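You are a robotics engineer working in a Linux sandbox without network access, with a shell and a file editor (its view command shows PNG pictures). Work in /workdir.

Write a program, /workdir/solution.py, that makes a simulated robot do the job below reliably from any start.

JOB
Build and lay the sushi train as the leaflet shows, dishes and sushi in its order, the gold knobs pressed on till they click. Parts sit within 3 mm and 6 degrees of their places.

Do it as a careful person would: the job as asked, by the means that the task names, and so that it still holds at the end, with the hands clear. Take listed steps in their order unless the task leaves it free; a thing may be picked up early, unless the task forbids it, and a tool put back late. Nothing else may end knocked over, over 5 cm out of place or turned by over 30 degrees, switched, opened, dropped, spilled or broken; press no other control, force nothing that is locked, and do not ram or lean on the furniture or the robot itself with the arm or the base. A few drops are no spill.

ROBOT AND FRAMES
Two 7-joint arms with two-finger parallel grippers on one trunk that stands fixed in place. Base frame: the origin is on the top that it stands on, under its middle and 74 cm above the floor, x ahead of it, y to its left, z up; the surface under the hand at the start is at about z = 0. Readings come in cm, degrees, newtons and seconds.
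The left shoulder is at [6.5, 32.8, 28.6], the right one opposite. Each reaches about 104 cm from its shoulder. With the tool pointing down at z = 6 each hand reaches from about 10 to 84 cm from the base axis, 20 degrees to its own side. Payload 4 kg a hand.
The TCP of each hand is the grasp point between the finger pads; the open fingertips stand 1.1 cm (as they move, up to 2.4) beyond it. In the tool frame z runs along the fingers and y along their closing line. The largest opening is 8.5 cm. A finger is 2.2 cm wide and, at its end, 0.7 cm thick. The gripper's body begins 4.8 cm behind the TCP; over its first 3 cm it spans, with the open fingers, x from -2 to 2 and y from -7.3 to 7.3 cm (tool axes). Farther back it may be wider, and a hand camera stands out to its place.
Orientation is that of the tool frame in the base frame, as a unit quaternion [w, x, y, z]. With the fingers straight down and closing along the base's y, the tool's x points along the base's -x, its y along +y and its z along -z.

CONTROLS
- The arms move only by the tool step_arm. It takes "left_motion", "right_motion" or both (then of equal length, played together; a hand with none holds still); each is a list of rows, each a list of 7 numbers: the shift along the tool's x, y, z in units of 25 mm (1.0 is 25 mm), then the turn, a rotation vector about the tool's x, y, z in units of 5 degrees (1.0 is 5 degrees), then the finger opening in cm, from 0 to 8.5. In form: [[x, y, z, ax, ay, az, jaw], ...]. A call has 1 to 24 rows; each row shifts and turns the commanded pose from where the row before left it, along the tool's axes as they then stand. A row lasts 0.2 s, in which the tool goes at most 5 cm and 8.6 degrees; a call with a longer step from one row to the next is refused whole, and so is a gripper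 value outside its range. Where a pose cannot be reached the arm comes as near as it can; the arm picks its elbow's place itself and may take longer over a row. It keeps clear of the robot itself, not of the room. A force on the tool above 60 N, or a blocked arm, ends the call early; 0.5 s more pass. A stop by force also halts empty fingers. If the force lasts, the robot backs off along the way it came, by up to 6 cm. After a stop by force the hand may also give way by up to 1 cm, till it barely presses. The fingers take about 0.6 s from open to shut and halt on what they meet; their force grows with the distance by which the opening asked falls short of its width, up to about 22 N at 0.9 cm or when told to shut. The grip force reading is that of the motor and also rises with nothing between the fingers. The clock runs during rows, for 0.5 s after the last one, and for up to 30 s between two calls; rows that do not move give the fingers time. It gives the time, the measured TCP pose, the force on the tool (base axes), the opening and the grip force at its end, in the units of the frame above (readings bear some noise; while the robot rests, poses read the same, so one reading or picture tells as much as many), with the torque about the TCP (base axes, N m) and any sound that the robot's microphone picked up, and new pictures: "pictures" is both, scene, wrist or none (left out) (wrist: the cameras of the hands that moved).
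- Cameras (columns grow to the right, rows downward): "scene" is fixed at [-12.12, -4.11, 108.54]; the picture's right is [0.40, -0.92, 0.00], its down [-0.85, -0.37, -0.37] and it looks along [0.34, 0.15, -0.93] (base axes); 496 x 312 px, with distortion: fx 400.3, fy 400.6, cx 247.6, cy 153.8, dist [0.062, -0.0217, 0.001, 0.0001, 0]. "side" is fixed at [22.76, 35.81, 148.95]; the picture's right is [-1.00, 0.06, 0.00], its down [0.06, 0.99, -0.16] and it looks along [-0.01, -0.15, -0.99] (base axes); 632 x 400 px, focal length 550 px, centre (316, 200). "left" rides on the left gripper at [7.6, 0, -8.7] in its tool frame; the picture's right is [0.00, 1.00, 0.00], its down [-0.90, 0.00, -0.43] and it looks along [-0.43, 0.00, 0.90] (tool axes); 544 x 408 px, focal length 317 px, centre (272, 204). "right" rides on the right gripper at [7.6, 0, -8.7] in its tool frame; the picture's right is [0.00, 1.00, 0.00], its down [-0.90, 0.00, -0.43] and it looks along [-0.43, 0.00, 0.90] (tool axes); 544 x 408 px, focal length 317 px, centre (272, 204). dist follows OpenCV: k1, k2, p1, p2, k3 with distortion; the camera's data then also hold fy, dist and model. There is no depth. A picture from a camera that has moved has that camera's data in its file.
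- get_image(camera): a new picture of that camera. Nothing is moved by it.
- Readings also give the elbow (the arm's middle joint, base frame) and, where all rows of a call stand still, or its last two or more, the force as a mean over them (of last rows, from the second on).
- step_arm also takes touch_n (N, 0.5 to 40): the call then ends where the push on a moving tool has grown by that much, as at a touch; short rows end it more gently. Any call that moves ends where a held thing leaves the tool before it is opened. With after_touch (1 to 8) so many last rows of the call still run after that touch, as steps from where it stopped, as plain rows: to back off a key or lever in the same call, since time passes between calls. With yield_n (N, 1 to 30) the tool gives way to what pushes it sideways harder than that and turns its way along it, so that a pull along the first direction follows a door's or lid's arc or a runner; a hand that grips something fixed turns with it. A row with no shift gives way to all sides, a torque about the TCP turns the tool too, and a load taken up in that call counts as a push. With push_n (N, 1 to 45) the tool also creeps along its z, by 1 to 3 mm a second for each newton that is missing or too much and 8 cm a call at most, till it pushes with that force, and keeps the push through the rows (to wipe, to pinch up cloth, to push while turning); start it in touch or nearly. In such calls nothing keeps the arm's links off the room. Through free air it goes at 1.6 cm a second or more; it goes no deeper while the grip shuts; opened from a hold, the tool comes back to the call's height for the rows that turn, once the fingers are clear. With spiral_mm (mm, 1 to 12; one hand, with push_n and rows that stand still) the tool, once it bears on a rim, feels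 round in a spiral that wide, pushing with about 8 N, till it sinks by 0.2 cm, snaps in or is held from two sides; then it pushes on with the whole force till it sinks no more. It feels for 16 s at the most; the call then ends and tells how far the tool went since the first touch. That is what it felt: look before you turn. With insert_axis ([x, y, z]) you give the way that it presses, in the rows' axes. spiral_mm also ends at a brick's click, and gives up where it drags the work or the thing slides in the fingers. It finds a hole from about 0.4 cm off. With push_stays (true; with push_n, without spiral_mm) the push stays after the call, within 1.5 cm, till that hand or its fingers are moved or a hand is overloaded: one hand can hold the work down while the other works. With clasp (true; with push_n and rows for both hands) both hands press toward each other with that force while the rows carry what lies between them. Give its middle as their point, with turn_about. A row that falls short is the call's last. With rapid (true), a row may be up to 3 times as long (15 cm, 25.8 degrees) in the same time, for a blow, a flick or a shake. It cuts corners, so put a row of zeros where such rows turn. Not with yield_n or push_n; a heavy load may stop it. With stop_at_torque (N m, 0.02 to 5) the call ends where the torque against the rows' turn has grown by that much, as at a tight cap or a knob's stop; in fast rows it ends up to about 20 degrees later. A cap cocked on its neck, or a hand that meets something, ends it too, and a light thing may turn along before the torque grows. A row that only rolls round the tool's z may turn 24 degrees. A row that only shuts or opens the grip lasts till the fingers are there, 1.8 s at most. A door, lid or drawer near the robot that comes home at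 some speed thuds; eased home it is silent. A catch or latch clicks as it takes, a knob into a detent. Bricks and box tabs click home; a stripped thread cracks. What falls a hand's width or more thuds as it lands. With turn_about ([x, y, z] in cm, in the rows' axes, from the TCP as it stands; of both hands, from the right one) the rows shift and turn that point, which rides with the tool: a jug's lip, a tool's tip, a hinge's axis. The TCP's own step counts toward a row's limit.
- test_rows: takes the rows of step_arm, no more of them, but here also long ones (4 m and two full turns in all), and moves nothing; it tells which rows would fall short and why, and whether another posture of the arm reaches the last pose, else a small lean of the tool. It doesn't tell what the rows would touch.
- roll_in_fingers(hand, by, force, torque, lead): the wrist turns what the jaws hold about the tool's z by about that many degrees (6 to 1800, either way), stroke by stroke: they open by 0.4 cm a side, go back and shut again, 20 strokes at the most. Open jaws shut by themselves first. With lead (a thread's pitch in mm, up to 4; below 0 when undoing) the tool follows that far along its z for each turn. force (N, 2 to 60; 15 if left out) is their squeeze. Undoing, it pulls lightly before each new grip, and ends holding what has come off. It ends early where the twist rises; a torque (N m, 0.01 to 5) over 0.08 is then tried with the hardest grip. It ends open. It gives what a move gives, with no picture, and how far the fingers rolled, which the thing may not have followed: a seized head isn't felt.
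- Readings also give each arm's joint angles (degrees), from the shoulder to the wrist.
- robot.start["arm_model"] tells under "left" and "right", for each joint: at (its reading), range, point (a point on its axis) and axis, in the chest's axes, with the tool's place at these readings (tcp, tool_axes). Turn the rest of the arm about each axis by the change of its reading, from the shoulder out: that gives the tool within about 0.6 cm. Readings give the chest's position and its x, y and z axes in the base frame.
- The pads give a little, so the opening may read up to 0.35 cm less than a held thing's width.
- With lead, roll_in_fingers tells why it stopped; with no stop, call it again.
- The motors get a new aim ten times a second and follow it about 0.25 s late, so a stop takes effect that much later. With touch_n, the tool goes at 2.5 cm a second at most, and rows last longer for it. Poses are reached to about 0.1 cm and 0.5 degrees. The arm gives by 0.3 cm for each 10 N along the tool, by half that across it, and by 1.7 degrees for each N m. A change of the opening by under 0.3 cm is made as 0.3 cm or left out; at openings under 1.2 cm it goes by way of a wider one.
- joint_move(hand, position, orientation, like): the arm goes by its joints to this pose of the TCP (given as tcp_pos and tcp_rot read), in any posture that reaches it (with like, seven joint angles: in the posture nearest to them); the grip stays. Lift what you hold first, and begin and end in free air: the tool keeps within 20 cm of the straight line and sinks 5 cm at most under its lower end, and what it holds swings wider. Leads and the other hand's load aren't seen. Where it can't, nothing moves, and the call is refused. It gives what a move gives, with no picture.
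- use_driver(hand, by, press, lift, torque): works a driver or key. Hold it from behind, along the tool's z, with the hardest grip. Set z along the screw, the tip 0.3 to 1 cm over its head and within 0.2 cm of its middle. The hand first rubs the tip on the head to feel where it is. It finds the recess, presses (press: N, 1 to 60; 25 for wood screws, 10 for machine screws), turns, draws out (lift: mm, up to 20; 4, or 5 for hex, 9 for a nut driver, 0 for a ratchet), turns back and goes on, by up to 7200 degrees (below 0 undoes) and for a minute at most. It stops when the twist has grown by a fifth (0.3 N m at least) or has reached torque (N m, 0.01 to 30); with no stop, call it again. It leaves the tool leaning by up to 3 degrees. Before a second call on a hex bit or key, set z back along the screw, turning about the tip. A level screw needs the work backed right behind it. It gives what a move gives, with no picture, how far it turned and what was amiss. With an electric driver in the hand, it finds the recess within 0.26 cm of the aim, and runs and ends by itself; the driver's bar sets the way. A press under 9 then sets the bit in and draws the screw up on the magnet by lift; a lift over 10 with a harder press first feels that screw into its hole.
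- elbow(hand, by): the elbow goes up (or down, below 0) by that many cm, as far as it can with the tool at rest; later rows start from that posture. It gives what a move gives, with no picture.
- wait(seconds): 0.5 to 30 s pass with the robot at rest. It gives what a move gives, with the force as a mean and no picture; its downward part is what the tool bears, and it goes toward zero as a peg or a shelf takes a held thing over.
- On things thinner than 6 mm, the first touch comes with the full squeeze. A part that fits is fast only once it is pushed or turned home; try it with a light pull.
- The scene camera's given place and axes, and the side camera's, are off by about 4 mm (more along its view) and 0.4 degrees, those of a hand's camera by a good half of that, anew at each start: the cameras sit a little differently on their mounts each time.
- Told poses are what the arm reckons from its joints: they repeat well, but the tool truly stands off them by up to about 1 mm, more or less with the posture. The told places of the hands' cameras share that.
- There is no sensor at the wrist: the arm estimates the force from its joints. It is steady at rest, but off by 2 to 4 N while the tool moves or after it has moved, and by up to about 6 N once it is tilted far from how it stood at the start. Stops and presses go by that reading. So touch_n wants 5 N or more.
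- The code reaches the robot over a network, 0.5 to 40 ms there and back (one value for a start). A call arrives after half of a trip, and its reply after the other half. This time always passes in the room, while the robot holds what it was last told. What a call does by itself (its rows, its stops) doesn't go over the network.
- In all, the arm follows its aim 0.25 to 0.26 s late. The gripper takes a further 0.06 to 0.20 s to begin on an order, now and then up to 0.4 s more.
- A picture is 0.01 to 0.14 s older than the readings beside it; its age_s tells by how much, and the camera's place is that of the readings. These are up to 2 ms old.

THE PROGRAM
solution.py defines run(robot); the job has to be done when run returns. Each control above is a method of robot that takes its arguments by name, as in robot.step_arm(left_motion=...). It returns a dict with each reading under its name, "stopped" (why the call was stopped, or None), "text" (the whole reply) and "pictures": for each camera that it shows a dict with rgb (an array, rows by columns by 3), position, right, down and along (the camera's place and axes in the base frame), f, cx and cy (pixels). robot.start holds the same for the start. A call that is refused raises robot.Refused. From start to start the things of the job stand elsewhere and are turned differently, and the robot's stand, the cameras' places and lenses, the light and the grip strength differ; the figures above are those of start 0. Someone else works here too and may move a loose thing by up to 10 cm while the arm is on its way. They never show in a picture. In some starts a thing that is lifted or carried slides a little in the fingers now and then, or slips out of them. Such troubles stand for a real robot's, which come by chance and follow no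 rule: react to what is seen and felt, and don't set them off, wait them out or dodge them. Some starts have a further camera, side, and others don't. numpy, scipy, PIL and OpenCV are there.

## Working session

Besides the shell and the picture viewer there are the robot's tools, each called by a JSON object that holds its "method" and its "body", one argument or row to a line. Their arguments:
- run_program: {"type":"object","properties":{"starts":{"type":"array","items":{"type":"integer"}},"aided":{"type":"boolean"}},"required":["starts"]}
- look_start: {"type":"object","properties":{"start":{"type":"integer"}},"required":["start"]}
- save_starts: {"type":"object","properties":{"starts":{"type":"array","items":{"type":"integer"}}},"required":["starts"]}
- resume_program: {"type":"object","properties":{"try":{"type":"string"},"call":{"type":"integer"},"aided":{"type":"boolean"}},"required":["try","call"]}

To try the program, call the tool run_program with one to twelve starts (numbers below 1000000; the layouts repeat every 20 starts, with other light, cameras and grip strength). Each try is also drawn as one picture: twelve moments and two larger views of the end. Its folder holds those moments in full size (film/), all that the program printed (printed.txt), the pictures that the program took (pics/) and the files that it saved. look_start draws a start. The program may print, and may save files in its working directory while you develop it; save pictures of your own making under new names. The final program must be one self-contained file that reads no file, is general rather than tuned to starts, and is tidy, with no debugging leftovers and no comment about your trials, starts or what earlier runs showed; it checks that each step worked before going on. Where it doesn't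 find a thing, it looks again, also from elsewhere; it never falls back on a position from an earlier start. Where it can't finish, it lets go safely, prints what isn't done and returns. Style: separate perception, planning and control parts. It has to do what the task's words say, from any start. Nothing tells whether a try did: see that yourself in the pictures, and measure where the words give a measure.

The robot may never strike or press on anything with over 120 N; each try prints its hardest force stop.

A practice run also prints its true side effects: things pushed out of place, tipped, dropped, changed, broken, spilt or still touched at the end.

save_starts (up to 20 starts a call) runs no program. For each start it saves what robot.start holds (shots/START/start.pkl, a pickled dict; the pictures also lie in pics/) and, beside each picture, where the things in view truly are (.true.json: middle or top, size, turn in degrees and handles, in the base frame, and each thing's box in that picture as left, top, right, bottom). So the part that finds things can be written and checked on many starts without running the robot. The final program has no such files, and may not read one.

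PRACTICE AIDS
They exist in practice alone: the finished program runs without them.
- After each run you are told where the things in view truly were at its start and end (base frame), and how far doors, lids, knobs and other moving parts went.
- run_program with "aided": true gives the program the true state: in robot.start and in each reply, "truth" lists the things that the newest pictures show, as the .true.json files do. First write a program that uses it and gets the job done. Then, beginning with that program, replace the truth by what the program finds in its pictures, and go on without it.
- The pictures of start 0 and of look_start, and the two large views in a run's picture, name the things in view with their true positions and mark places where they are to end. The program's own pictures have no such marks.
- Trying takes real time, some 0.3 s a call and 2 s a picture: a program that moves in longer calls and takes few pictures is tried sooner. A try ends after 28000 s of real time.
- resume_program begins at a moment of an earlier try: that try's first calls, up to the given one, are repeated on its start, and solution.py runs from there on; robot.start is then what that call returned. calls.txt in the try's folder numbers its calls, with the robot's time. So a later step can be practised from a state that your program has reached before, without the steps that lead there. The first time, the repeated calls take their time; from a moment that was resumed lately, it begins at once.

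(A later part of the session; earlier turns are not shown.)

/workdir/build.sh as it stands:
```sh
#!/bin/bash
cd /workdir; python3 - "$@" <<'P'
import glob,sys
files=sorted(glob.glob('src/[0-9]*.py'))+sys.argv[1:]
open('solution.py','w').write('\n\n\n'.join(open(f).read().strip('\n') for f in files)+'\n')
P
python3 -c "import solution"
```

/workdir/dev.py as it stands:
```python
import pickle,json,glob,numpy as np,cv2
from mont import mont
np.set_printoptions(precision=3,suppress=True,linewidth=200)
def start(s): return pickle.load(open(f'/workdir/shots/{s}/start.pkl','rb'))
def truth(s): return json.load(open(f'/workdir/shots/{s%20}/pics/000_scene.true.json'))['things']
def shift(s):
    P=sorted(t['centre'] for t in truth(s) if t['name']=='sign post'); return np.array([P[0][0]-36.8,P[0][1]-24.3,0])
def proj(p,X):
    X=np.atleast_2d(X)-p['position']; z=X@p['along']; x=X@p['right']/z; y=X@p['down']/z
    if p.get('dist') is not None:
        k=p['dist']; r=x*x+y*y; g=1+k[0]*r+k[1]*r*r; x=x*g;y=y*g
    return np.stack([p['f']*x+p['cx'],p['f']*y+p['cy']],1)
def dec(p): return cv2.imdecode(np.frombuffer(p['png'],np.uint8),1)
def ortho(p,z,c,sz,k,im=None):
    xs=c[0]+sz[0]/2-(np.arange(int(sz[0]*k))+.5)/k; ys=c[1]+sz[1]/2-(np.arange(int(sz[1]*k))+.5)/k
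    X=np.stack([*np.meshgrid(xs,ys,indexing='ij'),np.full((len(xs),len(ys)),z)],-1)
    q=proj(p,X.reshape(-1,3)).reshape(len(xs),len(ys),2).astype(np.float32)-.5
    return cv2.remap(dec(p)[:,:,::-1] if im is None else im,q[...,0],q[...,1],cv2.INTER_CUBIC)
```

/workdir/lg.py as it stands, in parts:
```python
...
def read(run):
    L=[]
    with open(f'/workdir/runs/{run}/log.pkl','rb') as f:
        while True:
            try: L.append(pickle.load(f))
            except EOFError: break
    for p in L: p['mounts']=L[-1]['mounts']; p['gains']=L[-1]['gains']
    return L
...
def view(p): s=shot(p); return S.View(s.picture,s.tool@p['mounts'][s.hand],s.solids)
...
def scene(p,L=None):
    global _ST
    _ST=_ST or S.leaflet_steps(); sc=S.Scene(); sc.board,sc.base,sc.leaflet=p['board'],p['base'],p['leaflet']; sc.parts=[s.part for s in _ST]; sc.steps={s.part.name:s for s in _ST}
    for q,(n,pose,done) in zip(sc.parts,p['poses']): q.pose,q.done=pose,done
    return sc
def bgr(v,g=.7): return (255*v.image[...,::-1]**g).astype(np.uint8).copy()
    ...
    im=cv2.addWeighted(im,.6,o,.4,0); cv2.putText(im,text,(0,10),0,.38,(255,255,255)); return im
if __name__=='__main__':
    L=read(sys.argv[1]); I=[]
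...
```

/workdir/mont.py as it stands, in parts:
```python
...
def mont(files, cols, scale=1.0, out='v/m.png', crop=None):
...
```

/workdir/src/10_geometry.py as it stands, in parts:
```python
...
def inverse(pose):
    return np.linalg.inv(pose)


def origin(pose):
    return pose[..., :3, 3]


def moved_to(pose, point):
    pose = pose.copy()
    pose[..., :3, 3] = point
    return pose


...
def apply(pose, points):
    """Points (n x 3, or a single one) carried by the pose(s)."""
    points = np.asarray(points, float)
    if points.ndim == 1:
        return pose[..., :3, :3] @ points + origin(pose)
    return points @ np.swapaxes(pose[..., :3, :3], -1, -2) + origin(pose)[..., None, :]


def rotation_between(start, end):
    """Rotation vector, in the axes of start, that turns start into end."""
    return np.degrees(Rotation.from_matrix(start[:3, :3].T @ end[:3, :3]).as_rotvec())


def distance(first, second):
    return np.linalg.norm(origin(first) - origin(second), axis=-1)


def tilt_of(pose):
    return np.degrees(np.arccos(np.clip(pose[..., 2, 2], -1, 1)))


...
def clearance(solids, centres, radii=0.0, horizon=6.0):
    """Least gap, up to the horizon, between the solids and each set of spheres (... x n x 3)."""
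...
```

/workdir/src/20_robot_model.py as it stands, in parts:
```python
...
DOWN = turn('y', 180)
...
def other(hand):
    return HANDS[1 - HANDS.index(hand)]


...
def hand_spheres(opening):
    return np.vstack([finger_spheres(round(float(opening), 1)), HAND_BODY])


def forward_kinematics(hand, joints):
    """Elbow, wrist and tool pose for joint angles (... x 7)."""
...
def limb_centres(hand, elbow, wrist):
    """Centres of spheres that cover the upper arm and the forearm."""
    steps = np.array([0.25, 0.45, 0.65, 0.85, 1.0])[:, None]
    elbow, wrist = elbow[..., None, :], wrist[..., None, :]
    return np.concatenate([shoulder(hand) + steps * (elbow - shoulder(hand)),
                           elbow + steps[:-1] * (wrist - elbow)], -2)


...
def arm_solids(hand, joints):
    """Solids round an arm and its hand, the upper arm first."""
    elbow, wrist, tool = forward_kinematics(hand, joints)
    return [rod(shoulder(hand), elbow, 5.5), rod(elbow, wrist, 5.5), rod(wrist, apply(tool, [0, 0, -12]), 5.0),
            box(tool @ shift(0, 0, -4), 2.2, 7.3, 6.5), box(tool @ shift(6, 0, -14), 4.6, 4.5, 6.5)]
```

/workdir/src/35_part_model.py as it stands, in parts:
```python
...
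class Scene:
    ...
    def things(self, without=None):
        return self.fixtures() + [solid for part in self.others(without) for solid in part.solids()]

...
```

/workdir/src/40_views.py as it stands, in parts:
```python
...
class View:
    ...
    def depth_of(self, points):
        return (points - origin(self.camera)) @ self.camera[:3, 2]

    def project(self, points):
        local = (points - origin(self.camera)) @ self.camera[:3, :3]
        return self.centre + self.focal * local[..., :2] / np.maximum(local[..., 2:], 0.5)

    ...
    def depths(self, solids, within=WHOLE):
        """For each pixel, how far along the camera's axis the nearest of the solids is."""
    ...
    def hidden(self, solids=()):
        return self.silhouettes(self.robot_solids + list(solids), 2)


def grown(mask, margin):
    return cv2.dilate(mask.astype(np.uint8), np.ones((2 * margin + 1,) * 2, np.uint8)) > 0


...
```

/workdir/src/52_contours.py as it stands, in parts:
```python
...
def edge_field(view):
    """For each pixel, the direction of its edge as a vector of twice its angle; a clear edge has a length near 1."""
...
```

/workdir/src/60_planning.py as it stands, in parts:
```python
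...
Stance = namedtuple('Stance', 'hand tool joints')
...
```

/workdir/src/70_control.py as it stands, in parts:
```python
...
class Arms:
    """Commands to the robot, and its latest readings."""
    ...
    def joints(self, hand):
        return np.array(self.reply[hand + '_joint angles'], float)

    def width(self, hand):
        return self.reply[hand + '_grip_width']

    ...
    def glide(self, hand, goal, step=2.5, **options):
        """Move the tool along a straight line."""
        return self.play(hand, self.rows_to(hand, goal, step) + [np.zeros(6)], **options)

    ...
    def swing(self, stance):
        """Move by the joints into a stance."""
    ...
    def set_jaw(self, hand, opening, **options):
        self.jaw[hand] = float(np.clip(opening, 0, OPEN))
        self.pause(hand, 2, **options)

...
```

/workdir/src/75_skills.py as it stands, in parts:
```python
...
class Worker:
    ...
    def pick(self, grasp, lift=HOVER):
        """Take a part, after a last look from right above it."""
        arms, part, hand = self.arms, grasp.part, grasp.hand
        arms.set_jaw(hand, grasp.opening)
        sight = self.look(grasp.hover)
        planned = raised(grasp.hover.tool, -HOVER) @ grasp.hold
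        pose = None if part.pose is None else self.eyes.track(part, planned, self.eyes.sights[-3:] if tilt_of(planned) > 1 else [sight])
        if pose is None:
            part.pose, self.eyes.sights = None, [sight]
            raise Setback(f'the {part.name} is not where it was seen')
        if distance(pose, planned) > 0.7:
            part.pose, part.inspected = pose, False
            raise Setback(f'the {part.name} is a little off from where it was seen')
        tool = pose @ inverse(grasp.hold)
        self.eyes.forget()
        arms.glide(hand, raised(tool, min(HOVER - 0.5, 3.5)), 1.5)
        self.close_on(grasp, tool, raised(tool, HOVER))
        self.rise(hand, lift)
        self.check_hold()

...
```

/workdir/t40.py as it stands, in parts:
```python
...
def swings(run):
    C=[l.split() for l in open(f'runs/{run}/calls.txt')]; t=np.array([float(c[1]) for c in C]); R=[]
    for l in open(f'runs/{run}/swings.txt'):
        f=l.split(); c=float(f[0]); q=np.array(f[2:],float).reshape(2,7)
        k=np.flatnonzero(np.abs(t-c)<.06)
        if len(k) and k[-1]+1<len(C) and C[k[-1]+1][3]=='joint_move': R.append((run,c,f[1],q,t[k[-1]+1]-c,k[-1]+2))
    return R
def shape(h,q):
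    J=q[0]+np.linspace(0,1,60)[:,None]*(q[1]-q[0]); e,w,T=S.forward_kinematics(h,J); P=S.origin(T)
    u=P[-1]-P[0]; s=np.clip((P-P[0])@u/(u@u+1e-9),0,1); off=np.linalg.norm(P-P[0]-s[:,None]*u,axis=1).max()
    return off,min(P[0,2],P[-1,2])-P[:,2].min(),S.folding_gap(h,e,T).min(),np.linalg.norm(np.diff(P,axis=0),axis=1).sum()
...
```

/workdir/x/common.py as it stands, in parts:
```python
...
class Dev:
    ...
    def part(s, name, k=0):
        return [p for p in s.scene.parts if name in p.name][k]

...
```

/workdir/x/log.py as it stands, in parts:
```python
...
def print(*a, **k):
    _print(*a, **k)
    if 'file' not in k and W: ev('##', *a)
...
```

View /workdir/v/m.png

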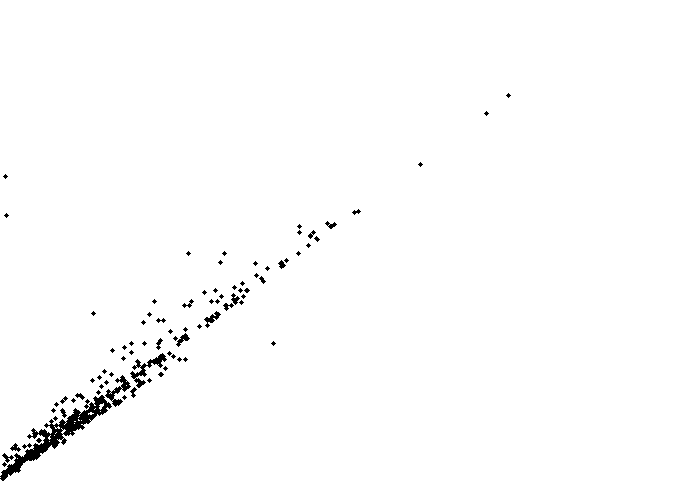

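```bash
cd /workdir && export OMP_NUM_THREADS=1 && cat > t41.py <<'E'
from t40 import *
R=[r for run in sys.argv[1:] for r in swings(run)]
rows=[]
for i,r in enumerate(R):
    follow=i and R[i-1][0]==r[0] and R[i-1][5]==r[5]-1 and R[i-1][2]==r[2]
    d=np.abs(r[3][1]-r[3][0]); rows.append((r,follow,d,shape(r[2],r[3])))
    if follow and np.abs(R[i-1][3][1]-r[3][0]).max()>3: print('posture differs',r[0],r[1],R[i-1][3][1],r[3][0])
F=[x for x in rows if x[1]]
A=np.array([[1,x[2].max()] for x in F]); T=np.array([x[0][4] for x in F]); c=np.linalg.lstsq(A,T,rcond=None)[0]; print(len(F),c)
for x,e in sorted(zip(F,T-A@c),key=lambda p:-p[1])[:8]: print('F',x[0][0],x[0][1],x[0][2],'T %.1f e %.2f'%(x[0][4],e),x[2].round(),np.round(x[3],1))
print('by shape')
for k,key in ((0,-1),(1,-1),(2,1)):
    for x in sorted(rows,key=lambda x:key*x[3][k])[:7]: print(k,x[0][0],x[0][1],x[0][2],x[1],'T %.1f e %.2f'%(x[0][4],x[0][4]-c[0]-c[1]*x[2].max()),x[2].round(),np.round(x[3],1))
E
python3 t41.py 030_start24 030_start27 030_start32 030_start33
```

```text
posture differs 030_start24 69.8 [  6.8   5.    0.1 136.4  -0.   38.6 -51.7] [ 12.6   4.9   6.8 136.6  -0.9  38.5 -50.2]
posture differs 030_start24 118.1 [-13.6   3.9   0.1 127.2  -0.   48.9  43.7] [-18.8   4.1  -5.4 127.    0.8  48.9  42.8]
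posture differs 030_start24 177.4 [ 89.7  16.2  47.7 102.  -13.1  67.4 111.8] [ 86.4  13.9  42.6 102.9 -10.1  67.1 109.4]
posture differs 030_start24 211.7 [ 51.4   8.5   0.1 116.7  17.   67.6  45.3] [ 48.    8.5  -3.4 116.7  17.4  67.6  44.6]
posture differs 030_start27 247.4 [ 54.4   2.9  -0.1 116.5  22.4  55.6  98.4] [ 49.6   2.9  -5.  116.5  22.8  55.6  98.2]
posture differs 030_start27 335.4 [ 52.1   2.3   0.2 117.6  -0.   60.1  68.2] [ 54.9   2.3   3.5 117.7  -0.2  60.1  68.6]
posture differs 030_start27 549.0 [ 52.1   9.1  -0.   97.8  -0.1  73.1 112.7] [ 47.8   9.2  -4.8  97.8   0.7  73.  112. ]
posture differs 030_start27 610.4 [ 57.6   5.5   0.1 106.   -0.   68.5 -27.5] [ 54.6   5.6  -3.2 105.9   0.4  68.5 -27.9]
posture differs 030_start27 1098.5 [ 31.    2.   -0.2 139.8   0.   38.2 133.6] [ 24.8   2.1  -6.2 139.7   0.2  38.2 133.7]
posture differs 030_start27 1123.6 [ 31.    2.   -0.2 139.8   0.   38.2 133.6] [ 27.5   1.9  -3.8 139.8   0.5  38.3 133.2]
posture differs 030_start27 1135.6 [ 31.    2.   -0.2 139.8   0.   38.2 133.6] [ 34.1   1.7   3.3 140.2  -0.1  37.9 134. ]
posture differs 030_start32 86.6 [ 36.3  12.3   0.  126.9  -0.   40.9 -51.2] [ 33.1  12.4  -3.1 126.5   0.6  41.3 -51.6]
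posture differs 030_start32 526.9 [ -9.1   0.7  -0.6 141.1   0.   38.1   8.5] [ -1.8   0.4   6.9 141.4   0.   37.9   8.8]
posture differs 030_start32 565.6 [ 62.9  13.1   0.  113.2  -0.   53.7 102.2] [ 59.7  12.9  -3.5 113.4   0.9  53.5 101.4]
posture differs 030_start32 587.0 [ 46.1   1.9  -0.2 126.9   0.   51.2 118.6] [ 39.3   2.1  -6.9 126.6   0.3  51.3 118.2]
posture differs 030_start32 659.4 [ 53.9   7.9   0.1 111.3  -0.   60.8 -38.9] [ 49.1   8.   -5.5 111.3   1.1  60.7 -40.1]
posture differs 030_start32 762.5 [63.4 22.9 -0.  82.5  0.  74.5 26.7] [61.  23.1 -3.7 82.4  1.7 74.7 25.4]
posture differs 030_start32 766.0 [ 42.1  25.4  33.7 113.5 -19.1  46.6  81.5] [ 39.6  23.9  30.3 114.1 -16.4  46.4  79.2]
posture differs 030_start32 822.2 [ 25.5   0.7  -0.7 141.2   0.   38.1 139. ] [ 13.4   1.1 -12.2 140.7   0.1  38.3 139.5]
posture differs 030_start32 836.4 [ 25.5   0.7  -0.7 141.2   0.   38.1 139. ] [ 29.2   0.5   3.7 141.2  -0.2  38.4 139.6]
posture differs 030_start32 860.6 [ 64.8  34.1  25.   82.6 -15.   66.6 105.6] [ 62.7  32.9  21.3  83.1 -12.3  66.3 103.6]
posture differs 030_start33 11.9 [ 46.7   9.6  -0.  109.2   0.   61.2 133.4] [ 43.    9.7  -4.2 109.1   0.9  61.3 132.5]
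posture differs 030_start33 73.1 [ 44.9   5.3  -0.1 136.    0.   38.7 -45.1] [ 38.4   5.7  -7.  135.7   1.2  38.8 -46.3]
posture differs 030_start33 598.2 [ 61.1  20.   40.6 108.7 -15.4  56.9  46.3] [ 58.8  18.3  37.4 109.5 -13.2  56.8  44.7]
posture differs 030_start33 682.8 [ 72.2  13.7   0.  124.7  -0.   41.6  92.8] [ 69.3  13.8  -3.1 124.5   0.9  41.8  92.3]
posture differs 030_start33 770.1 [ 62.9   7.5   0.1 103.7  -0.   68.8 -32.8] [ 58.8   7.5  -4.3 103.7   0.6  68.7 -33.4]
posture differs 030_start33 916.9 [ 51.    5.2  -0.1 123.3   0.   51.5  37.5] [ 46.4   5.5  -4.9 122.9   0.7  51.7  36.9]
posture differs 030_start33 952.1 [ 33.   23.3   0.  109.4  -0.   47.3 149.9] [ 30.1  23.4  -3.9 109.2   2.3  47.5 147.9]
posture differs 030_start33 966.0 [ 73.5  41.1   0.   76.1  -0.   62.8 110. ] [ 71.6  41.1  -3.3  76.    2.5  62.9 108.2]
posture differs 030_start33 979.4 [ 63.1  18.2   0.  117.9  -0.   44.  116.6] [ 59.   18.2  -4.8 117.9   2.   43.8 114.8]
posture differs 030_start33 1003.4 [ 40.5   5.2  -0.1 136.1   0.   38.7 124.5] [ 36.3   5.3  -3.9 136.    0.2  38.6 124.6]
posture differs 030_start33 1017.2 [ 52.    9.   -0.   98.   -0.3  73.  113. ] [ 48.6   9.   -3.8  98.    0.4  72.9 112.4]
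173 [0.71 0.05]
F 030_start32 711.4 right T 6.6 e 2.12 [73. 56. 38. 43. 12. 39. 77.] [ 2.8  1.6  7.1 16.1]
F 030_start33 505.8 right T 6.2 e 1.85 [23.  4.  1. 21. 75. 27. 66.] [ 4.   0.5  8.  18.5]
F 030_start33 346.7 left T 5.9 e 1.70 [52. 50. 33. 29. 12. 47. 72.] [ 1.3  0.   8.  13.4]
F 030_start33 609.8 left T 1.8 e 0.73 [6. 7. 1. 0. 1. 8. 8.] [0.2 0.  8.  9.4]
F 030_start27 435.8 right T 2.6 e 0.34 [21. 17. 23. 25. 30. 31. 32.] [2.2 0.1 8.  4.7]
F 030_start32 898.1 right T 8.7 e 0.24 [ 15.   0.   1.   4.   0.   4. 159.] [0.3 0.  8.  8.9]
F 030_start32 731.1 right T 5.3 e 0.22 [ 3. 14.  3.  6.  1.  8. 90.] [0.3 0.  8.  8.2]
F 030_start27 541.2 right T 7.8 e 0.21 [  5.  22.  27.   4.  17.  22. 141.] [ 2.2  0.   8.  24.7]
by shape
0 030_start32 303.6 right False T 9.6 e 0.23 [ 77.  32.   2.  10. 104.  34. 177.] [14.3  0.   8.  79. ]
0 030_start33 1209.8 left False T 6.8 e 0.14 [122.  56.   0.   6.  22.  36.  95.] [14.1  0.   5.4 52.7]
0 030_start33 230.2 left False T 7.2 e 0.57 [121.  56.   0.   6.  22.  36.  95.] [14.   0.   5.4 52.6]
0 030_start27 1006.1 right False T 4.5 e -0.13 [80.  8.  2. 56.  2. 48. 71.] [12.8  0.   8.  61. ]
0 030_start33 1233.8 right False T 9.1 e 1.08 [150.  25.   1.   5.  22.  11. 144.] [12.5  0.   5.8 49.2]
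0 030_start33 202.7 right False T 8.9 e 0.88 [150.  25.   2.   5.  22.  11. 144.] [12.5  0.   5.7 49.2]
0 030_start33 1202.6 left False T 6.5 e 1.28 [66. 61.  0.  8. 38. 46. 92.] [12.   0.   5.4 48.3]
1 030_start33 471.6 left True T 3.9 e -0.26 [71.  2. 58.  9. 40.  6. 49.] [ 4.3  3.5  8.  13.5]
1 030_start33 319.0 left False T 4.2 e 0.13 [46. 13.  2. 11. 64. 22. 69.] [ 6.1  1.9  8.  13.8]
1 030_start32 804.3 right False T 2.9 e -0.13 [43. 12. 48. 12.  5. 24. 24.] [1.8 1.8 8.  4.5]
1 030_start27 416.8 right False T 3.8 e -0.31 [46. 19. 70. 22. 17. 53. 10.] [ 3.2  1.7  8.  12.4]
1 030_start27 448.5 right False T 2.4 e -0.04 [36. 16. 21. 22. 23. 34. 25.] [2.3 1.7 8.  5.2]
1 030_start33 1055.5 right False T 2.9 e -0.17 [40. 14. 48. 16.  4. 32. 35.] [1.7 1.7 8.  4.3]
1 030_start32 711.4 right True T 6.6 e 2.12 [73. 56. 38. 43. 12. 39. 77.] [ 2.8  1.6  7.1 16.1]
2 030_start24 84.1 right True T 3.9 e -0.30 [18. 48.  2. 72.  1. 23. 15.] [ 4.7  0.   3.4 38. ]
2 030_start24 95.7 right False T 3.0 e -0.21 [15. 30.  0. 51.  0. 21. 45.] [ 2.5  0.   3.7 25.8]
2 030_start27 561.6 right True T 4.7 e -0.53 [93. 26. 35.  4. 20.  0. 15.] [ 2.7  0.   4.1 22.6]
2 030_start33 822.5 left True T 2.9 e -0.23 [27. 46.  2. 50.  0.  3. 25.] [ 5.2  0.   4.1 40.1]
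2 030_start33 833.7 left False T 11.2 e 0.23 [ 15.  17.   1.  30.   0.  13. 210.] [ 1.3  0.   4.2 19.4]
2 030_start33 879.2 left False T 3.2 e 1.11 [ 8.  0.  3. 20.  1.  9. 28.] [ 1.6  0.   4.5 25.7]
2 030_start33 882.4 left True T 3.0 e 0.04 [15. 19.  2. 31. 12. 46. 14.] [ 1.7  0.   4.7 18.2]
```

```bash
cd /workdir && export OMP_NUM_THREADS=1 && cat > t42.py <<'E'
from t40 import *
R=[r for run in sys.argv[1:] for r in swings(run)]
LL={run:read(run) for run in sys.argv[1:]}
out=[]
for i,r in enumerate(R):
    follow=i and R[i-1][0]==r[0] and R[i-1][5]==r[5]-1 and R[i-1][2]==r[2]
    d=np.abs(r[3][1]-r[3][0]); e=r[4]-.71-.05*d.max()
    if not follow: continue
    h=r[2]; o=[x for x in R[:i] if x[0]==r[0] and x[2]!=h]
    if not o: continue
    q=r[3]; J=q[0]+np.linspace(0,1,40)[:,None]*(q[1]-q[0]); el,w,T=S.forward_kinematics(h,J)
    sp=S.hand_spheres(4); c=S.apply(T,sp[:,:3]); lc=S.limb_centres(h,el,w)
    oth=S.arm_solids(S.other(h),o[-1][3][1])
    g=lambda sol:min(S.clearance(sol,c,sp[:,3],30.).min(),S.clearance(sol,lc,5.,30.).min())
    out.append((e,r[0][-2:],r[1],h,'other %.1f trunk %.1f'%(g(oth),g(S.TRUNK)),np.round(shape(h,q),1),'z',T[[0,-1],2,3].round(),'lean',(180-S.tilt_of(T))[[0,20,-1]].round(),q.round().tolist()))
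out.sort(key=lambda x:-x[0])
for x in out[:6]: print('%.2f'%x[0],*x[1:])
print()
for x in sorted(out,key=lambda x:float(x[4].split()[1]))[:4]+sorted(out,key=lambda x:float(x[4].split()[3]))[:4]: print('%.2f'%x[0],*x[1:-1])
E
python3 t42.py 030_start24 030_start27 030_start32 030_start33; grep -h -B2 -A1 '^ 7[01][0-9]\.' runs/030_start32/events.txt | cut -c1-130;  grep -n ' 34[0-9]\.\| 35[0-3]\.\| 50[0-9]\.\| 51[0-3]\.' runs/030_start33/calls.txt
```

```text
2.03 32 711.4 right other 30.0 trunk 22.3 [ 2.8  1.6  7.1 16.1] z [15. 13.] lean [ 0. 28. 60.] [[-28.0, 1.0, -1.0, 141.0, 0.0, 38.0, -60.0], [45.0, 56.0, 37.0, 98.0, 12.0, 77.0, -138.0]]
1.76 33 505.8 right other 10.3 trunk 18.5 [ 4.   0.5  8.  18.5] z [14. 11.] lean [45. 28.  0.] [[40.0, 44.0, -1.0, 93.0, -75.0, 34.0, -158.0], [63.0, 48.0, -0.0, 72.0, 0.0, 61.0, -93.0]]
1.61 33 346.7 left other 30.0 trunk 21.1 [ 1.3  0.   8.  13.4] z [15. 10.] lean [ 0. 33. 60.] [[-3.0, 8.0, 3.0, 132.0, -1.0, 40.0, -80.0], [49.0, 59.0, 36.0, 103.0, -13.0, 87.0, -152.0]]
0.72 33 609.8 left other 14.3 trunk 20.8 [0.2 0.  8.  9.4] z [28. 22.] lean [0. 0. 0.] [[64.0, 27.0, -1.0, 76.0, 0.0, 77.0, 40.0], [58.0, 34.0, 0.0, 77.0, -0.0, 70.0, 47.0]]
0.30 27 435.8 right other 30.0 trunk 22.2 [2.2 0.1 8.  4.7] z [11. 10.] lean [20. 24. 30.] [[28.0, 24.0, -0.0, 126.0, 44.0, 25.0, 83.0], [49.0, 42.0, 22.0, 101.0, 13.0, 56.0, 51.0]]
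0.19 33 918.8 right other 16.4 trunk 15.0 [0.2 0.  8.  7.1] z [15. 13.] lean [0. 0. 0.] [[62.0, 30.0, -2.0, 97.0, 1.0, 53.0, 26.0], [56.0, 36.0, -0.0, 90.0, -0.0, 54.0, 34.0]]

0.01 33 500.6 left other 2.2 trunk 26.1 [ 3.8  1.2  8.  26.2] z [22. 22.] lean [49. 26.  0.]
-0.39 24 84.1 right other 2.5 trunk 10.8 [ 4.7  0.   3.4 38. ] z [20. 10.] lean [0. 0. 0.]
0.01 33 482.0 right other 2.6 trunk 23.9 [ 7.6  0.   8.  65.6] z [20. 14.] lean [26. 24. 45.]
-0.41 27 610.4 left other 3.4 trunk 11.8 [ 6.3  0.   6.1 44.7] z [28.  9.] lean [0. 1. 0.]
0.03 27 65.3 left other 23.3 trunk 3.1 [0.8 0.  8.  8. ] z [15.  9.] lean [ 0.  8. 17.]
-0.00 33 682.8 left other 25.2 trunk 4.7 [0.3 0.  8.  8.9] z [15.  9.] lean [0. 0. 0.]
0.12 33 73.1 right other 7.2 trunk 8.6 [ 5.2  0.   5.6 37.6] z [15.  8.] lean [0. 1. 0.]
0.04 32 628.9 right other 29.0 trunk 9.3 [1.  0.  8.  7.9] z [15. 12.] lean [ 0. 11. 20.]
 697.5 inspect egg sushi [ -5.71 -41.5    0.63] 90 #86
 697.5 pick egg sushi right [ -5.71 -41.5    0.63] tilt 90 lean 20 open 1.6 #87
 708.4    got 2.27 8.5
 724.4    lower 0.14 F [-3.0, -1.2, 2.1]  
154:154 340.0 s step_arm
155:155 341.3 s step_arm
156:156 342.1 s step_arm
157:157 343.6 s step_arm
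158:158 346.7 s joint_move
159:159 352.6 s joint_move
229:229 500.6 s joint_move
230:230 504.5 s joint_move
231:231 505.8 s joint_move
232:232 512.0 s joint_move
```

```bash
cd /workdir && export OMP_NUM_THREADS=1 && python3 - <<'E'
from t40 import *
a=np.array([10.5,27.1,-0.6,125.4,26.9,36.8,46.1]); b=np.array([-31.3,30.6,0,132.3,-58.8,55.7,-90.8]); s=np.array([13.4,32.2,7.6,123.2,-1.1,52.4,-43.8])
F=lambda q:S.forward_kinematics('left',q)[2]
for n,q in (('a',a),('stop',s),('b',b))+tuple((t,a+t*(b-a)) for t in (.25,.5,.66,.75)):
    T=F(q); print(n,S.origin(T).round(1),'z axis',T[:3,2].round(2),'x',T[:3,0].round(2),'from a',S.rotation_between(F(a),T).round())
print(shape('left',np.array([a,b])))
L=read('030_start32'); p=L[37]; sc=scene(p); sg=sc.steps['sign'].part; hold=S.inverse(p['tool'])@sg.pose
for n,q in (('a',a),('stop',s),('b',b))+tuple((t,a+t*(b-a)) for t in (.25,.5,.66,.75)):
    T=F(q); print(n,S.apply(T@hold,[[-8.6,0,0],[8.6,0,0]]).round(1).tolist(), S.clearance(S.MOUNTS,S.apply(T@hold,sg.hull),0.,20.).round(1))
print(p['board'][:3,3])
E
```

```text
a [37.5 35.3  8.5] z axis [-0.05  0.28 -0.96] x [ 0.16 -0.94 -0.29] from a [0. 0. 0.]
stop [27.1 31.4  8.3] z axis [-0.45  0.1  -0.89] x [ 0.71  0.64 -0.29] from a [ -21.  -22. -113.]
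b [37.1 26.3 14.2] z axis [ 0.16 -0.73 -0.66] x [-0.97  0.01 -0.24] from a [61. 42. 93.]
0.25 [30.2 34.7  7.6] z axis [-0.28  0.06 -0.96] x [ 0.91 -0.28 -0.29] from a [-19.   1. -60.]
0.5 [27.2 30.5  8.4] z axis [-0.34 -0.26 -0.9 ] x [ 0.62  0.66 -0.43] from a [ -43.   -8. -118.]
0.66 [28.3 27.6  9.8] z axis [-0.26 -0.47 -0.84] x [-0.01  0.87 -0.49] from a [ -62.  -22. -151.]
0.75 [29.9 26.4 10.8] z axis [-0.18 -0.57 -0.8 ] x [-0.38  0.79 -0.48] from a [ 70.  31. 156.]
(np.float64(10.457902434012242), np.float64(0.8948982351358978), np.float64(8.0), np.float64(26.828502158579372))
a [[37.6, 35.0, 6.8], [34.6, 51.9, 5.8]] 20.0
stop [[27.0, 32.1, 6.8], [12.8, 22.4, 6.2]] 4.2
b [[36.6, 25.2, 13.0], [53.2, 20.7, 13.0]] 20.0
0.25 [[30.5, 34.6, 5.9], [14.1, 39.6, 4.9]] 2.6
0.5 [[27.2, 30.7, 6.7], [15.2, 18.5, 8.3]] 8.4
0.66 [[27.9, 27.6, 8.1], [26.4, 10.7, 11.0]] 14.2
0.75 [[29.3, 26.2, 9.2], [34.3, 10.0, 12.2]] 16.4
[33.87 -4.02 -0.  ]
```

```bash
cd /workdir && export OMP_NUM_THREADS=1 && python3 - <<'E'
from t40 import *
R=[r for run in '030_start24 030_start27 030_start32 030_start33'.split() for r in swings(run)]
out=[]
for i,r in enumerate(R):
    follow=i and R[i-1][0]==r[0] and R[i-1][5]==r[5]-1 and R[i-1][2]==r[2]
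    if not follow: continue
    q=r[3]; J=q[0]+np.linspace(0,1,40)[:,None]*(q[1]-q[0]); T=S.forward_kinematics(r[2],J)[2]
    rot=sum(np.linalg.norm(S.rotation_between(a,b)) for a,b in zip(T,T[1:])); d=np.abs(q[1]-q[0]).max()
    out.append((rot/d,rot,d,r[4],r[4]-.71-.05*d,r[0][-2:],r[1],np.ptp(S.tilt_of(T)),np.linalg.norm(q[1]-q[0])/d))
for x in sorted([x for x in out if x[2]>35],reverse=True)[:14]: print('ratio %.2f rot %.0f d %.0f T %.1f e %.2f %s %.1f tilt %.0f norm %.2f'%x)
a=np.array([10.5,27.1,-0.6,125.4,26.9,36.8,46.1]); b=np.array([-31.3,30.6,0,132.3,-58.8,55.7,-90.8]); s=np.array([13.4,32.2,7.6,123.2,-1.1,52.4,-43.8])
F=lambda q:S.forward_kinematics('left',q)[2]
for f in (.3,.4,.5,.6,.7): g=a+(s-a)/f; print(f,g.round(),S.distance(F(g),F(b)).round(1),np.linalg.norm(S.rotation_between(F(g),F(b))).round())
E
```

```text
ratio 2.25 rot 180 d 80 T 4.7 e 0.00 24 211.7 tilt 10 norm 1.51
ratio 2.19 rot 91 d 42 T 2.8 e 0.00 27 309.6 tilt 10 norm 1.81
ratio 2.18 rot 135 d 62 T 3.8 e -0.01 33 673.5 tilt 23 norm 1.51
ratio 2.10 rot 96 d 46 T 3.1 e 0.10 32 506.6 tilt 15 norm 1.67
ratio 2.09 rot 90 d 43 T 2.8 e -0.06 33 380.9 tilt 2 norm 1.79
ratio 2.05 rot 126 d 62 T 3.8 e 0.02 33 400.4 tilt 16 norm 1.74
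ratio 2.05 rot 153 d 75 T 6.2 e 1.76 33 505.8 tilt 45 norm 1.45
ratio 2.03 rot 165 d 81 T 4.8 e 0.03 32 565.6 tilt 0 norm 1.41
ratio 2.02 rot 166 d 82 T 4.7 e -0.12 27 521.2 tilt 0 norm 1.41
ratio 1.99 rot 160 d 80 T 4.7 e -0.02 27 1189.8 tilt 4 norm 1.42
ratio 1.97 rot 105 d 53 T 3.2 e -0.18 33 637.1 tilt 0 norm 1.38
ratio 1.94 rot 160 d 83 T 4.4 e -0.44 32 793.6 tilt 5 norm 1.43
ratio 1.93 rot 180 d 93 T 5.4 e 0.03 33 979.4 tilt 0 norm 1.34
ratio 1.90 rot 80 d 42 T 2.8 e -0.01 33 1118.5 tilt 1 norm 1.55
0.3 [  20.   44.   27.  118.  -66.   89. -254.] 20.2 151.0
0.4 [  18.   40.   20.  120.  -43.   76. -179.] 16.4 74.0
0.5 [  16.   37.   16.  121.  -29.   68. -134.] 15.0 53.0
0.6 [  15.   36.   13.  122.  -20.   63. -104.] 14.1 69.0
0.7 [ 15.  34.  11. 122. -13.  59. -82.] 13.6 89.0
```

```bash
cd /workdir && cat > x/probe.py <<'E'
np.set_printoptions(precision=1, suppress=True, linewidth=200)
def run(robot):
    a = Arms(robot); h = 'right'
    a.glide('left', moved_to(DOWN, [26, 20, 36])); a.glide('left', moved_to(DOWN, [28, 40, 24]))
    a.glide(h, moved_to(DOWN, [26, -16, 38])); a.glide(h, moved_to(DOWN, [28, -25, 20]))
    def sw(q):
        q = np.array(q, float); t, q0 = a.reply['clock'], a.joints(h)
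        try: a.swing(Stance(h, forward_kinematics(h, q)[2], q))
        except Setback as e: print(e)
        d = np.abs(q - q0).max()
        print('d %.0f excess %.2f' % (d, a.reply['clock'] - t - .71 - .05 * d), 'miss', a.joints(h) - q)
    A, B = np.array([-28.0, 1.0, -1.0, 141.0, 0.0, 38.0, -60.0]), np.array([45.0, 56.0, 37.0, 98.0, 12.0, 77.0, -138.0])
    H = a.joints(h)
    for load in (0, 1):
        print('load', load)
        if load:
            a.glide(h, moved_to(DOWN, [28.3, -25.1, 10])); a.set_jaw(h, 5.2); a.glide(h, moved_to(DOWN, [28.3, -25.1, 4.4]), 1.0); a.set_jaw(h, 2.97)
            a.glide(h, moved_to(DOWN, [28, -25, 20])); print(a.width(h))
        sw(A); sw(B); sw(A)
        if load:
            for k in (1, 2, 3): sw(A + (B - A) * k / 3)
            for k in range(1, 7): sw(B + (A - B) * k / 6)
        sw(H)
E
./build.sh x/probe.py
```

```text
(no output)
```

{"method": "run_program", "body": {
  "starts": [8],
  "aided": true
}}

```text
start 8: the program ran to its end; ended at 101 s after 26 calls; force stops 0; side effects: train dish black is still touched; picture: runs/032_start8/film.png
truly, at the start (base frame, cm): mini soy flask middle [9.1, 11.1, 1.8], turned 13.0 degrees; sign post middle [36.8, 30.5, 7.1], turned -90.0 degrees; red post sleeve middle [47.5, 19.1, 3.2], turned 81.0 degrees; sign post middle [36.8, 24.3, 7.1], turned -90.0 degrees; red post sleeve middle [41.0, 27.2, 3.2], turned -167.0 degrees; slip-on sushi sign middle [46.0, 34.2, 4.0], turned -77.0 degrees; red footed dish middle [45.1, -39.6, 2.4], turned -73.0 degrees; egg nigiri middle [32.0, -35.8, 2.5], turned -174.0 degrees; blue footed dish middle [20.0, -40.8, 2.4], turned 97.0 degrees; carrot nigiri middle [46.4, -20.4, 2.5], turned -162.0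 degrees; white footed dish middle [36.8, -24.0, 2.4], turned -30.0 degrees; seaweed roll middle [47.6, -29.1, 2.5], turned -51.0 degrees; green footed dish middle [22.3, -20.6, 2.4], turned 91.0 degrees; beetroot nigiri middle [45.2, -24.5, 2.5], turned -55.0 degrees; black footed dish middle [28.3, -25.1, 2.4], turned 51.0 degrees; cucumber nigiri middle [43.3, -28.9, 2.5], turned -99.0 degrees
truly, at the end (base frame, cm): mini soy flask middle [9.1, 11.1, 1.8], turned 13.0 degrees; sign post middle [36.8, 30.5, 7.1], turned -90.0 degrees; red post sleeve middle [47.5, 19.1, 3.2], turned 81.0 degrees; sign post middle [36.8, 24.3, 7.1], turned -90.0 degrees; red post sleeve middle [41.0, 27.2, 3.2], turned -167.0 degrees; slip-on sushi sign middle [46.0, 34.2, 4.0], turned -77.0 degrees; red footed dish middle [45.1, -39.6, 2.4], turned -73.0 degrees; egg nigiri middle [32.0, -35.8, 2.5], turned -174.0 degrees; blue footed dish middle [20.0, -40.8, 2.4], turned 97.0 degrees; carrot nigiri middle [46.4, -20.4, 2.5], turned -162.0 degrees; white footed dish middle [36.8, -24.0, 2.4], turned -30.0 degrees; seaweed roll middle [47.6, -29.1, 2.5], turned -51.0 degrees; green footed dish middle [22.3, -20.6, 2.4], turned 91.0 degrees; beetroot nigiri middle [45.2, -24.5, 2.5], turned -55.0 degrees; black footed dish middle [28.2, -25.2, 18.2], turned 50.0 degrees; cucumber nigiri middle [43.3, -28.9, 2.5], turned -99.0 degrees
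load 0
d 221 excess 0.04 miss [13.4 -0.3 14.   0.3 -0.4  0.2  1. ]
d 79 excess -0.06 miss [ 0.4 -0.8  0.6  0.8  0.2  0.2  0.2]
d 78 excess 0.00 miss [ 4.8 -0.1  5.3  0.2 -0.3 -0.1  1. ]
d 220 excess 0.09 miss [-7.8  0.5 -7.3 -0.6  0.   0.1  0.5]
load 1
3.59
d 221 excess 0.03 miss [ 3.8 -0.2  4.5  0.1 -0.3 -0.1  1. ]
d 79 excess 1.94 miss [ 0.7 -0.6  1.2  0.9 -0.1 -0.1  0.7]
d 77 excess 2.02 miss [16.2 -0.2 16.6  0.3 -0.1  0.1  0.2]
d 26 excess 0.08 miss [-0.2 -0.5  0.   0.5  0.2 -0.2  0.3]
d 26 excess 0.08 miss [ 0.  -0.7  0.4  0.6  0.2  0.1  0.3]
d 26 excess -0.02 miss [ 0.8 -0.7  1.4  0.9 -0.3 -0.1  0.8]
d 13 excess 0.04 miss [ 1.  -0.7  1.4  0.9 -0.1 -0.3  0.8]
d 13 excess -0.07 miss [ 0.3 -0.7  0.7  0.8  0.1  0.   0.1]
d 13 excess 0.04 miss [ 0.6 -0.6  1.   0.5 -0.2  0.1  0.7]
d 13 excess -0.05 miss [-0.7 -0.3 -0.8  0.4  0.5 -0.1 -0.6]
d 14 excess 0.01 miss [ 0.4 -0.3  1.1  0.2 -0.3  0.1  0.8]
d 13 excess 0.06 miss [ 8.1 -0.1  8.6  0.2 -0.2 -0.1  0.7]
d 220 excess 0.07 miss [-4.9  0.4 -4.6 -0.5  0.2  0.1 -0.1]
```

```bash
cd /workdir && export OMP_NUM_THREADS=1
cat > t43.py <<'E'
from lg import *
def pairs(run):
    L=read(run); last=None
    for k,p in enumerate(L):
        if p['tag'][0]=='close_on': last=p
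        if p['tag'][0]=='aim' and 'post' not in p['step']: yield k,last,p
def curve(a,b):
    sc=scene(b); part=sc.steps[b['step']].part; hold=b['held'][2]; before,after=view(a),view(b)
    corners=cv2.convexHull(np.int32(before.project(S.apply(a['tool']@hold,part.hull))))
    covered=cv2.fillConvexPoly(np.zeros(before.image.shape[:2],np.uint8),corners,1)
    in_front=after.depths(sc.things())<after.depth_of(S.origin(b['tool']@hold))
    mask=S.grown(covered,2)&~before.hidden()&~S.grown(in_front,3)
    rows,columns=np.nonzero(mask); shifts=np.arange(-30,31)
    first=S.edge_field(before)[rows,columns]; second=S.edge_field(after)[np.clip(rows+shifts[:,None],0,len(mask)-1),columns]
    return (first*second).sum((1,2))/np.sqrt((first**2).sum()*(second**2).sum((1,2))+1),before,after,corners
if __name__=='__main__':
    I=[]
    for run in sys.argv[1:]:
        for k,a,b in pairs(run):
            g,v,w,c=curve(a,b); s=np.arange(-30,31); far=g[np.abs(s)>3].max(); near=g[np.abs(s)<2].max()
            if far>near-.08:
                print(run,k,b['step'],'best',s[g.argmax()],'near %.2f far %.2f'%(near,far),g[24:37].round(2))
                m=c.reshape(-1,2).mean(0)
                I+=[cv2.resize(cv2.getRectSubPix(bgr(x),(110,110),tuple(m)),None,fx=2,fy=2,interpolation=cv2.INTER_CUBIC) for x in (v,w)]
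    mont(I,6,1)
E
python3 t43.py 030_start24 030_start27 030_start32 030_start33
```

```text
030_start27 30 right sleeve best 4 near 0.27 far 0.40 [0.1 0.1 0.1 0.2 0.2 0.2 0.2 0.3 0.3 0.4 0.4 0.3 0.3]
030_start27 57 red dish best 0 near 0.32 far 0.25 [0.2 0.2 0.2 0.2 0.2 0.3 0.3 0.2 0.2 0.2 0.2 0.2 0.2]
030_start27 61 blue dish best 1 near 0.22 far 0.17 [0.  0.  0.  0.1 0.1 0.2 0.2 0.2 0.2 0.2 0.2 0.2 0.2]
030_start27 77 black dish best 0 near 0.16 far 0.10 [0.1 0.1 0.1 0.1 0.1 0.2 0.2 0.2 0.1 0.1 0.1 0.1 0.1]
030_start27 99 egg sushi best 3 near 0.24 far 0.29 [0.1 0.1 0.1 0.1 0.1 0.2 0.2 0.2 0.3 0.3 0.3 0.2 0.1]
030_start32 32 right sleeve best 0 near 0.20 far 0.16 [ 0.   0.1  0.1  0.   0.1  0.1  0.2  0.2  0.1  0.1  0.   0.  -0. ]
030_start32 61 red dish best 0 near 0.34 far 0.28 [0.3 0.2 0.2 0.2 0.2 0.3 0.3 0.3 0.2 0.2 0.2 0.2 0.2]
030_start32 71 white dish best 0 near 0.33 far 0.26 [0.1 0.2 0.2 0.1 0.1 0.2 0.3 0.3 0.2 0.2 0.2 0.2 0.2]
030_start32 91 egg sushi best 0 near 0.40 far 0.33 [0.1 0.2 0.2 0.1 0.2 0.3 0.4 0.3 0.2 0.2 0.3 0.3 0.3]
030_start33 93 blue dish best -1 near 0.18 far 0.12 [0.1 0.1 0.1 0.1 0.2 0.2 0.2 0.2 0.2 0.2 0.1 0.1 0.1]
```

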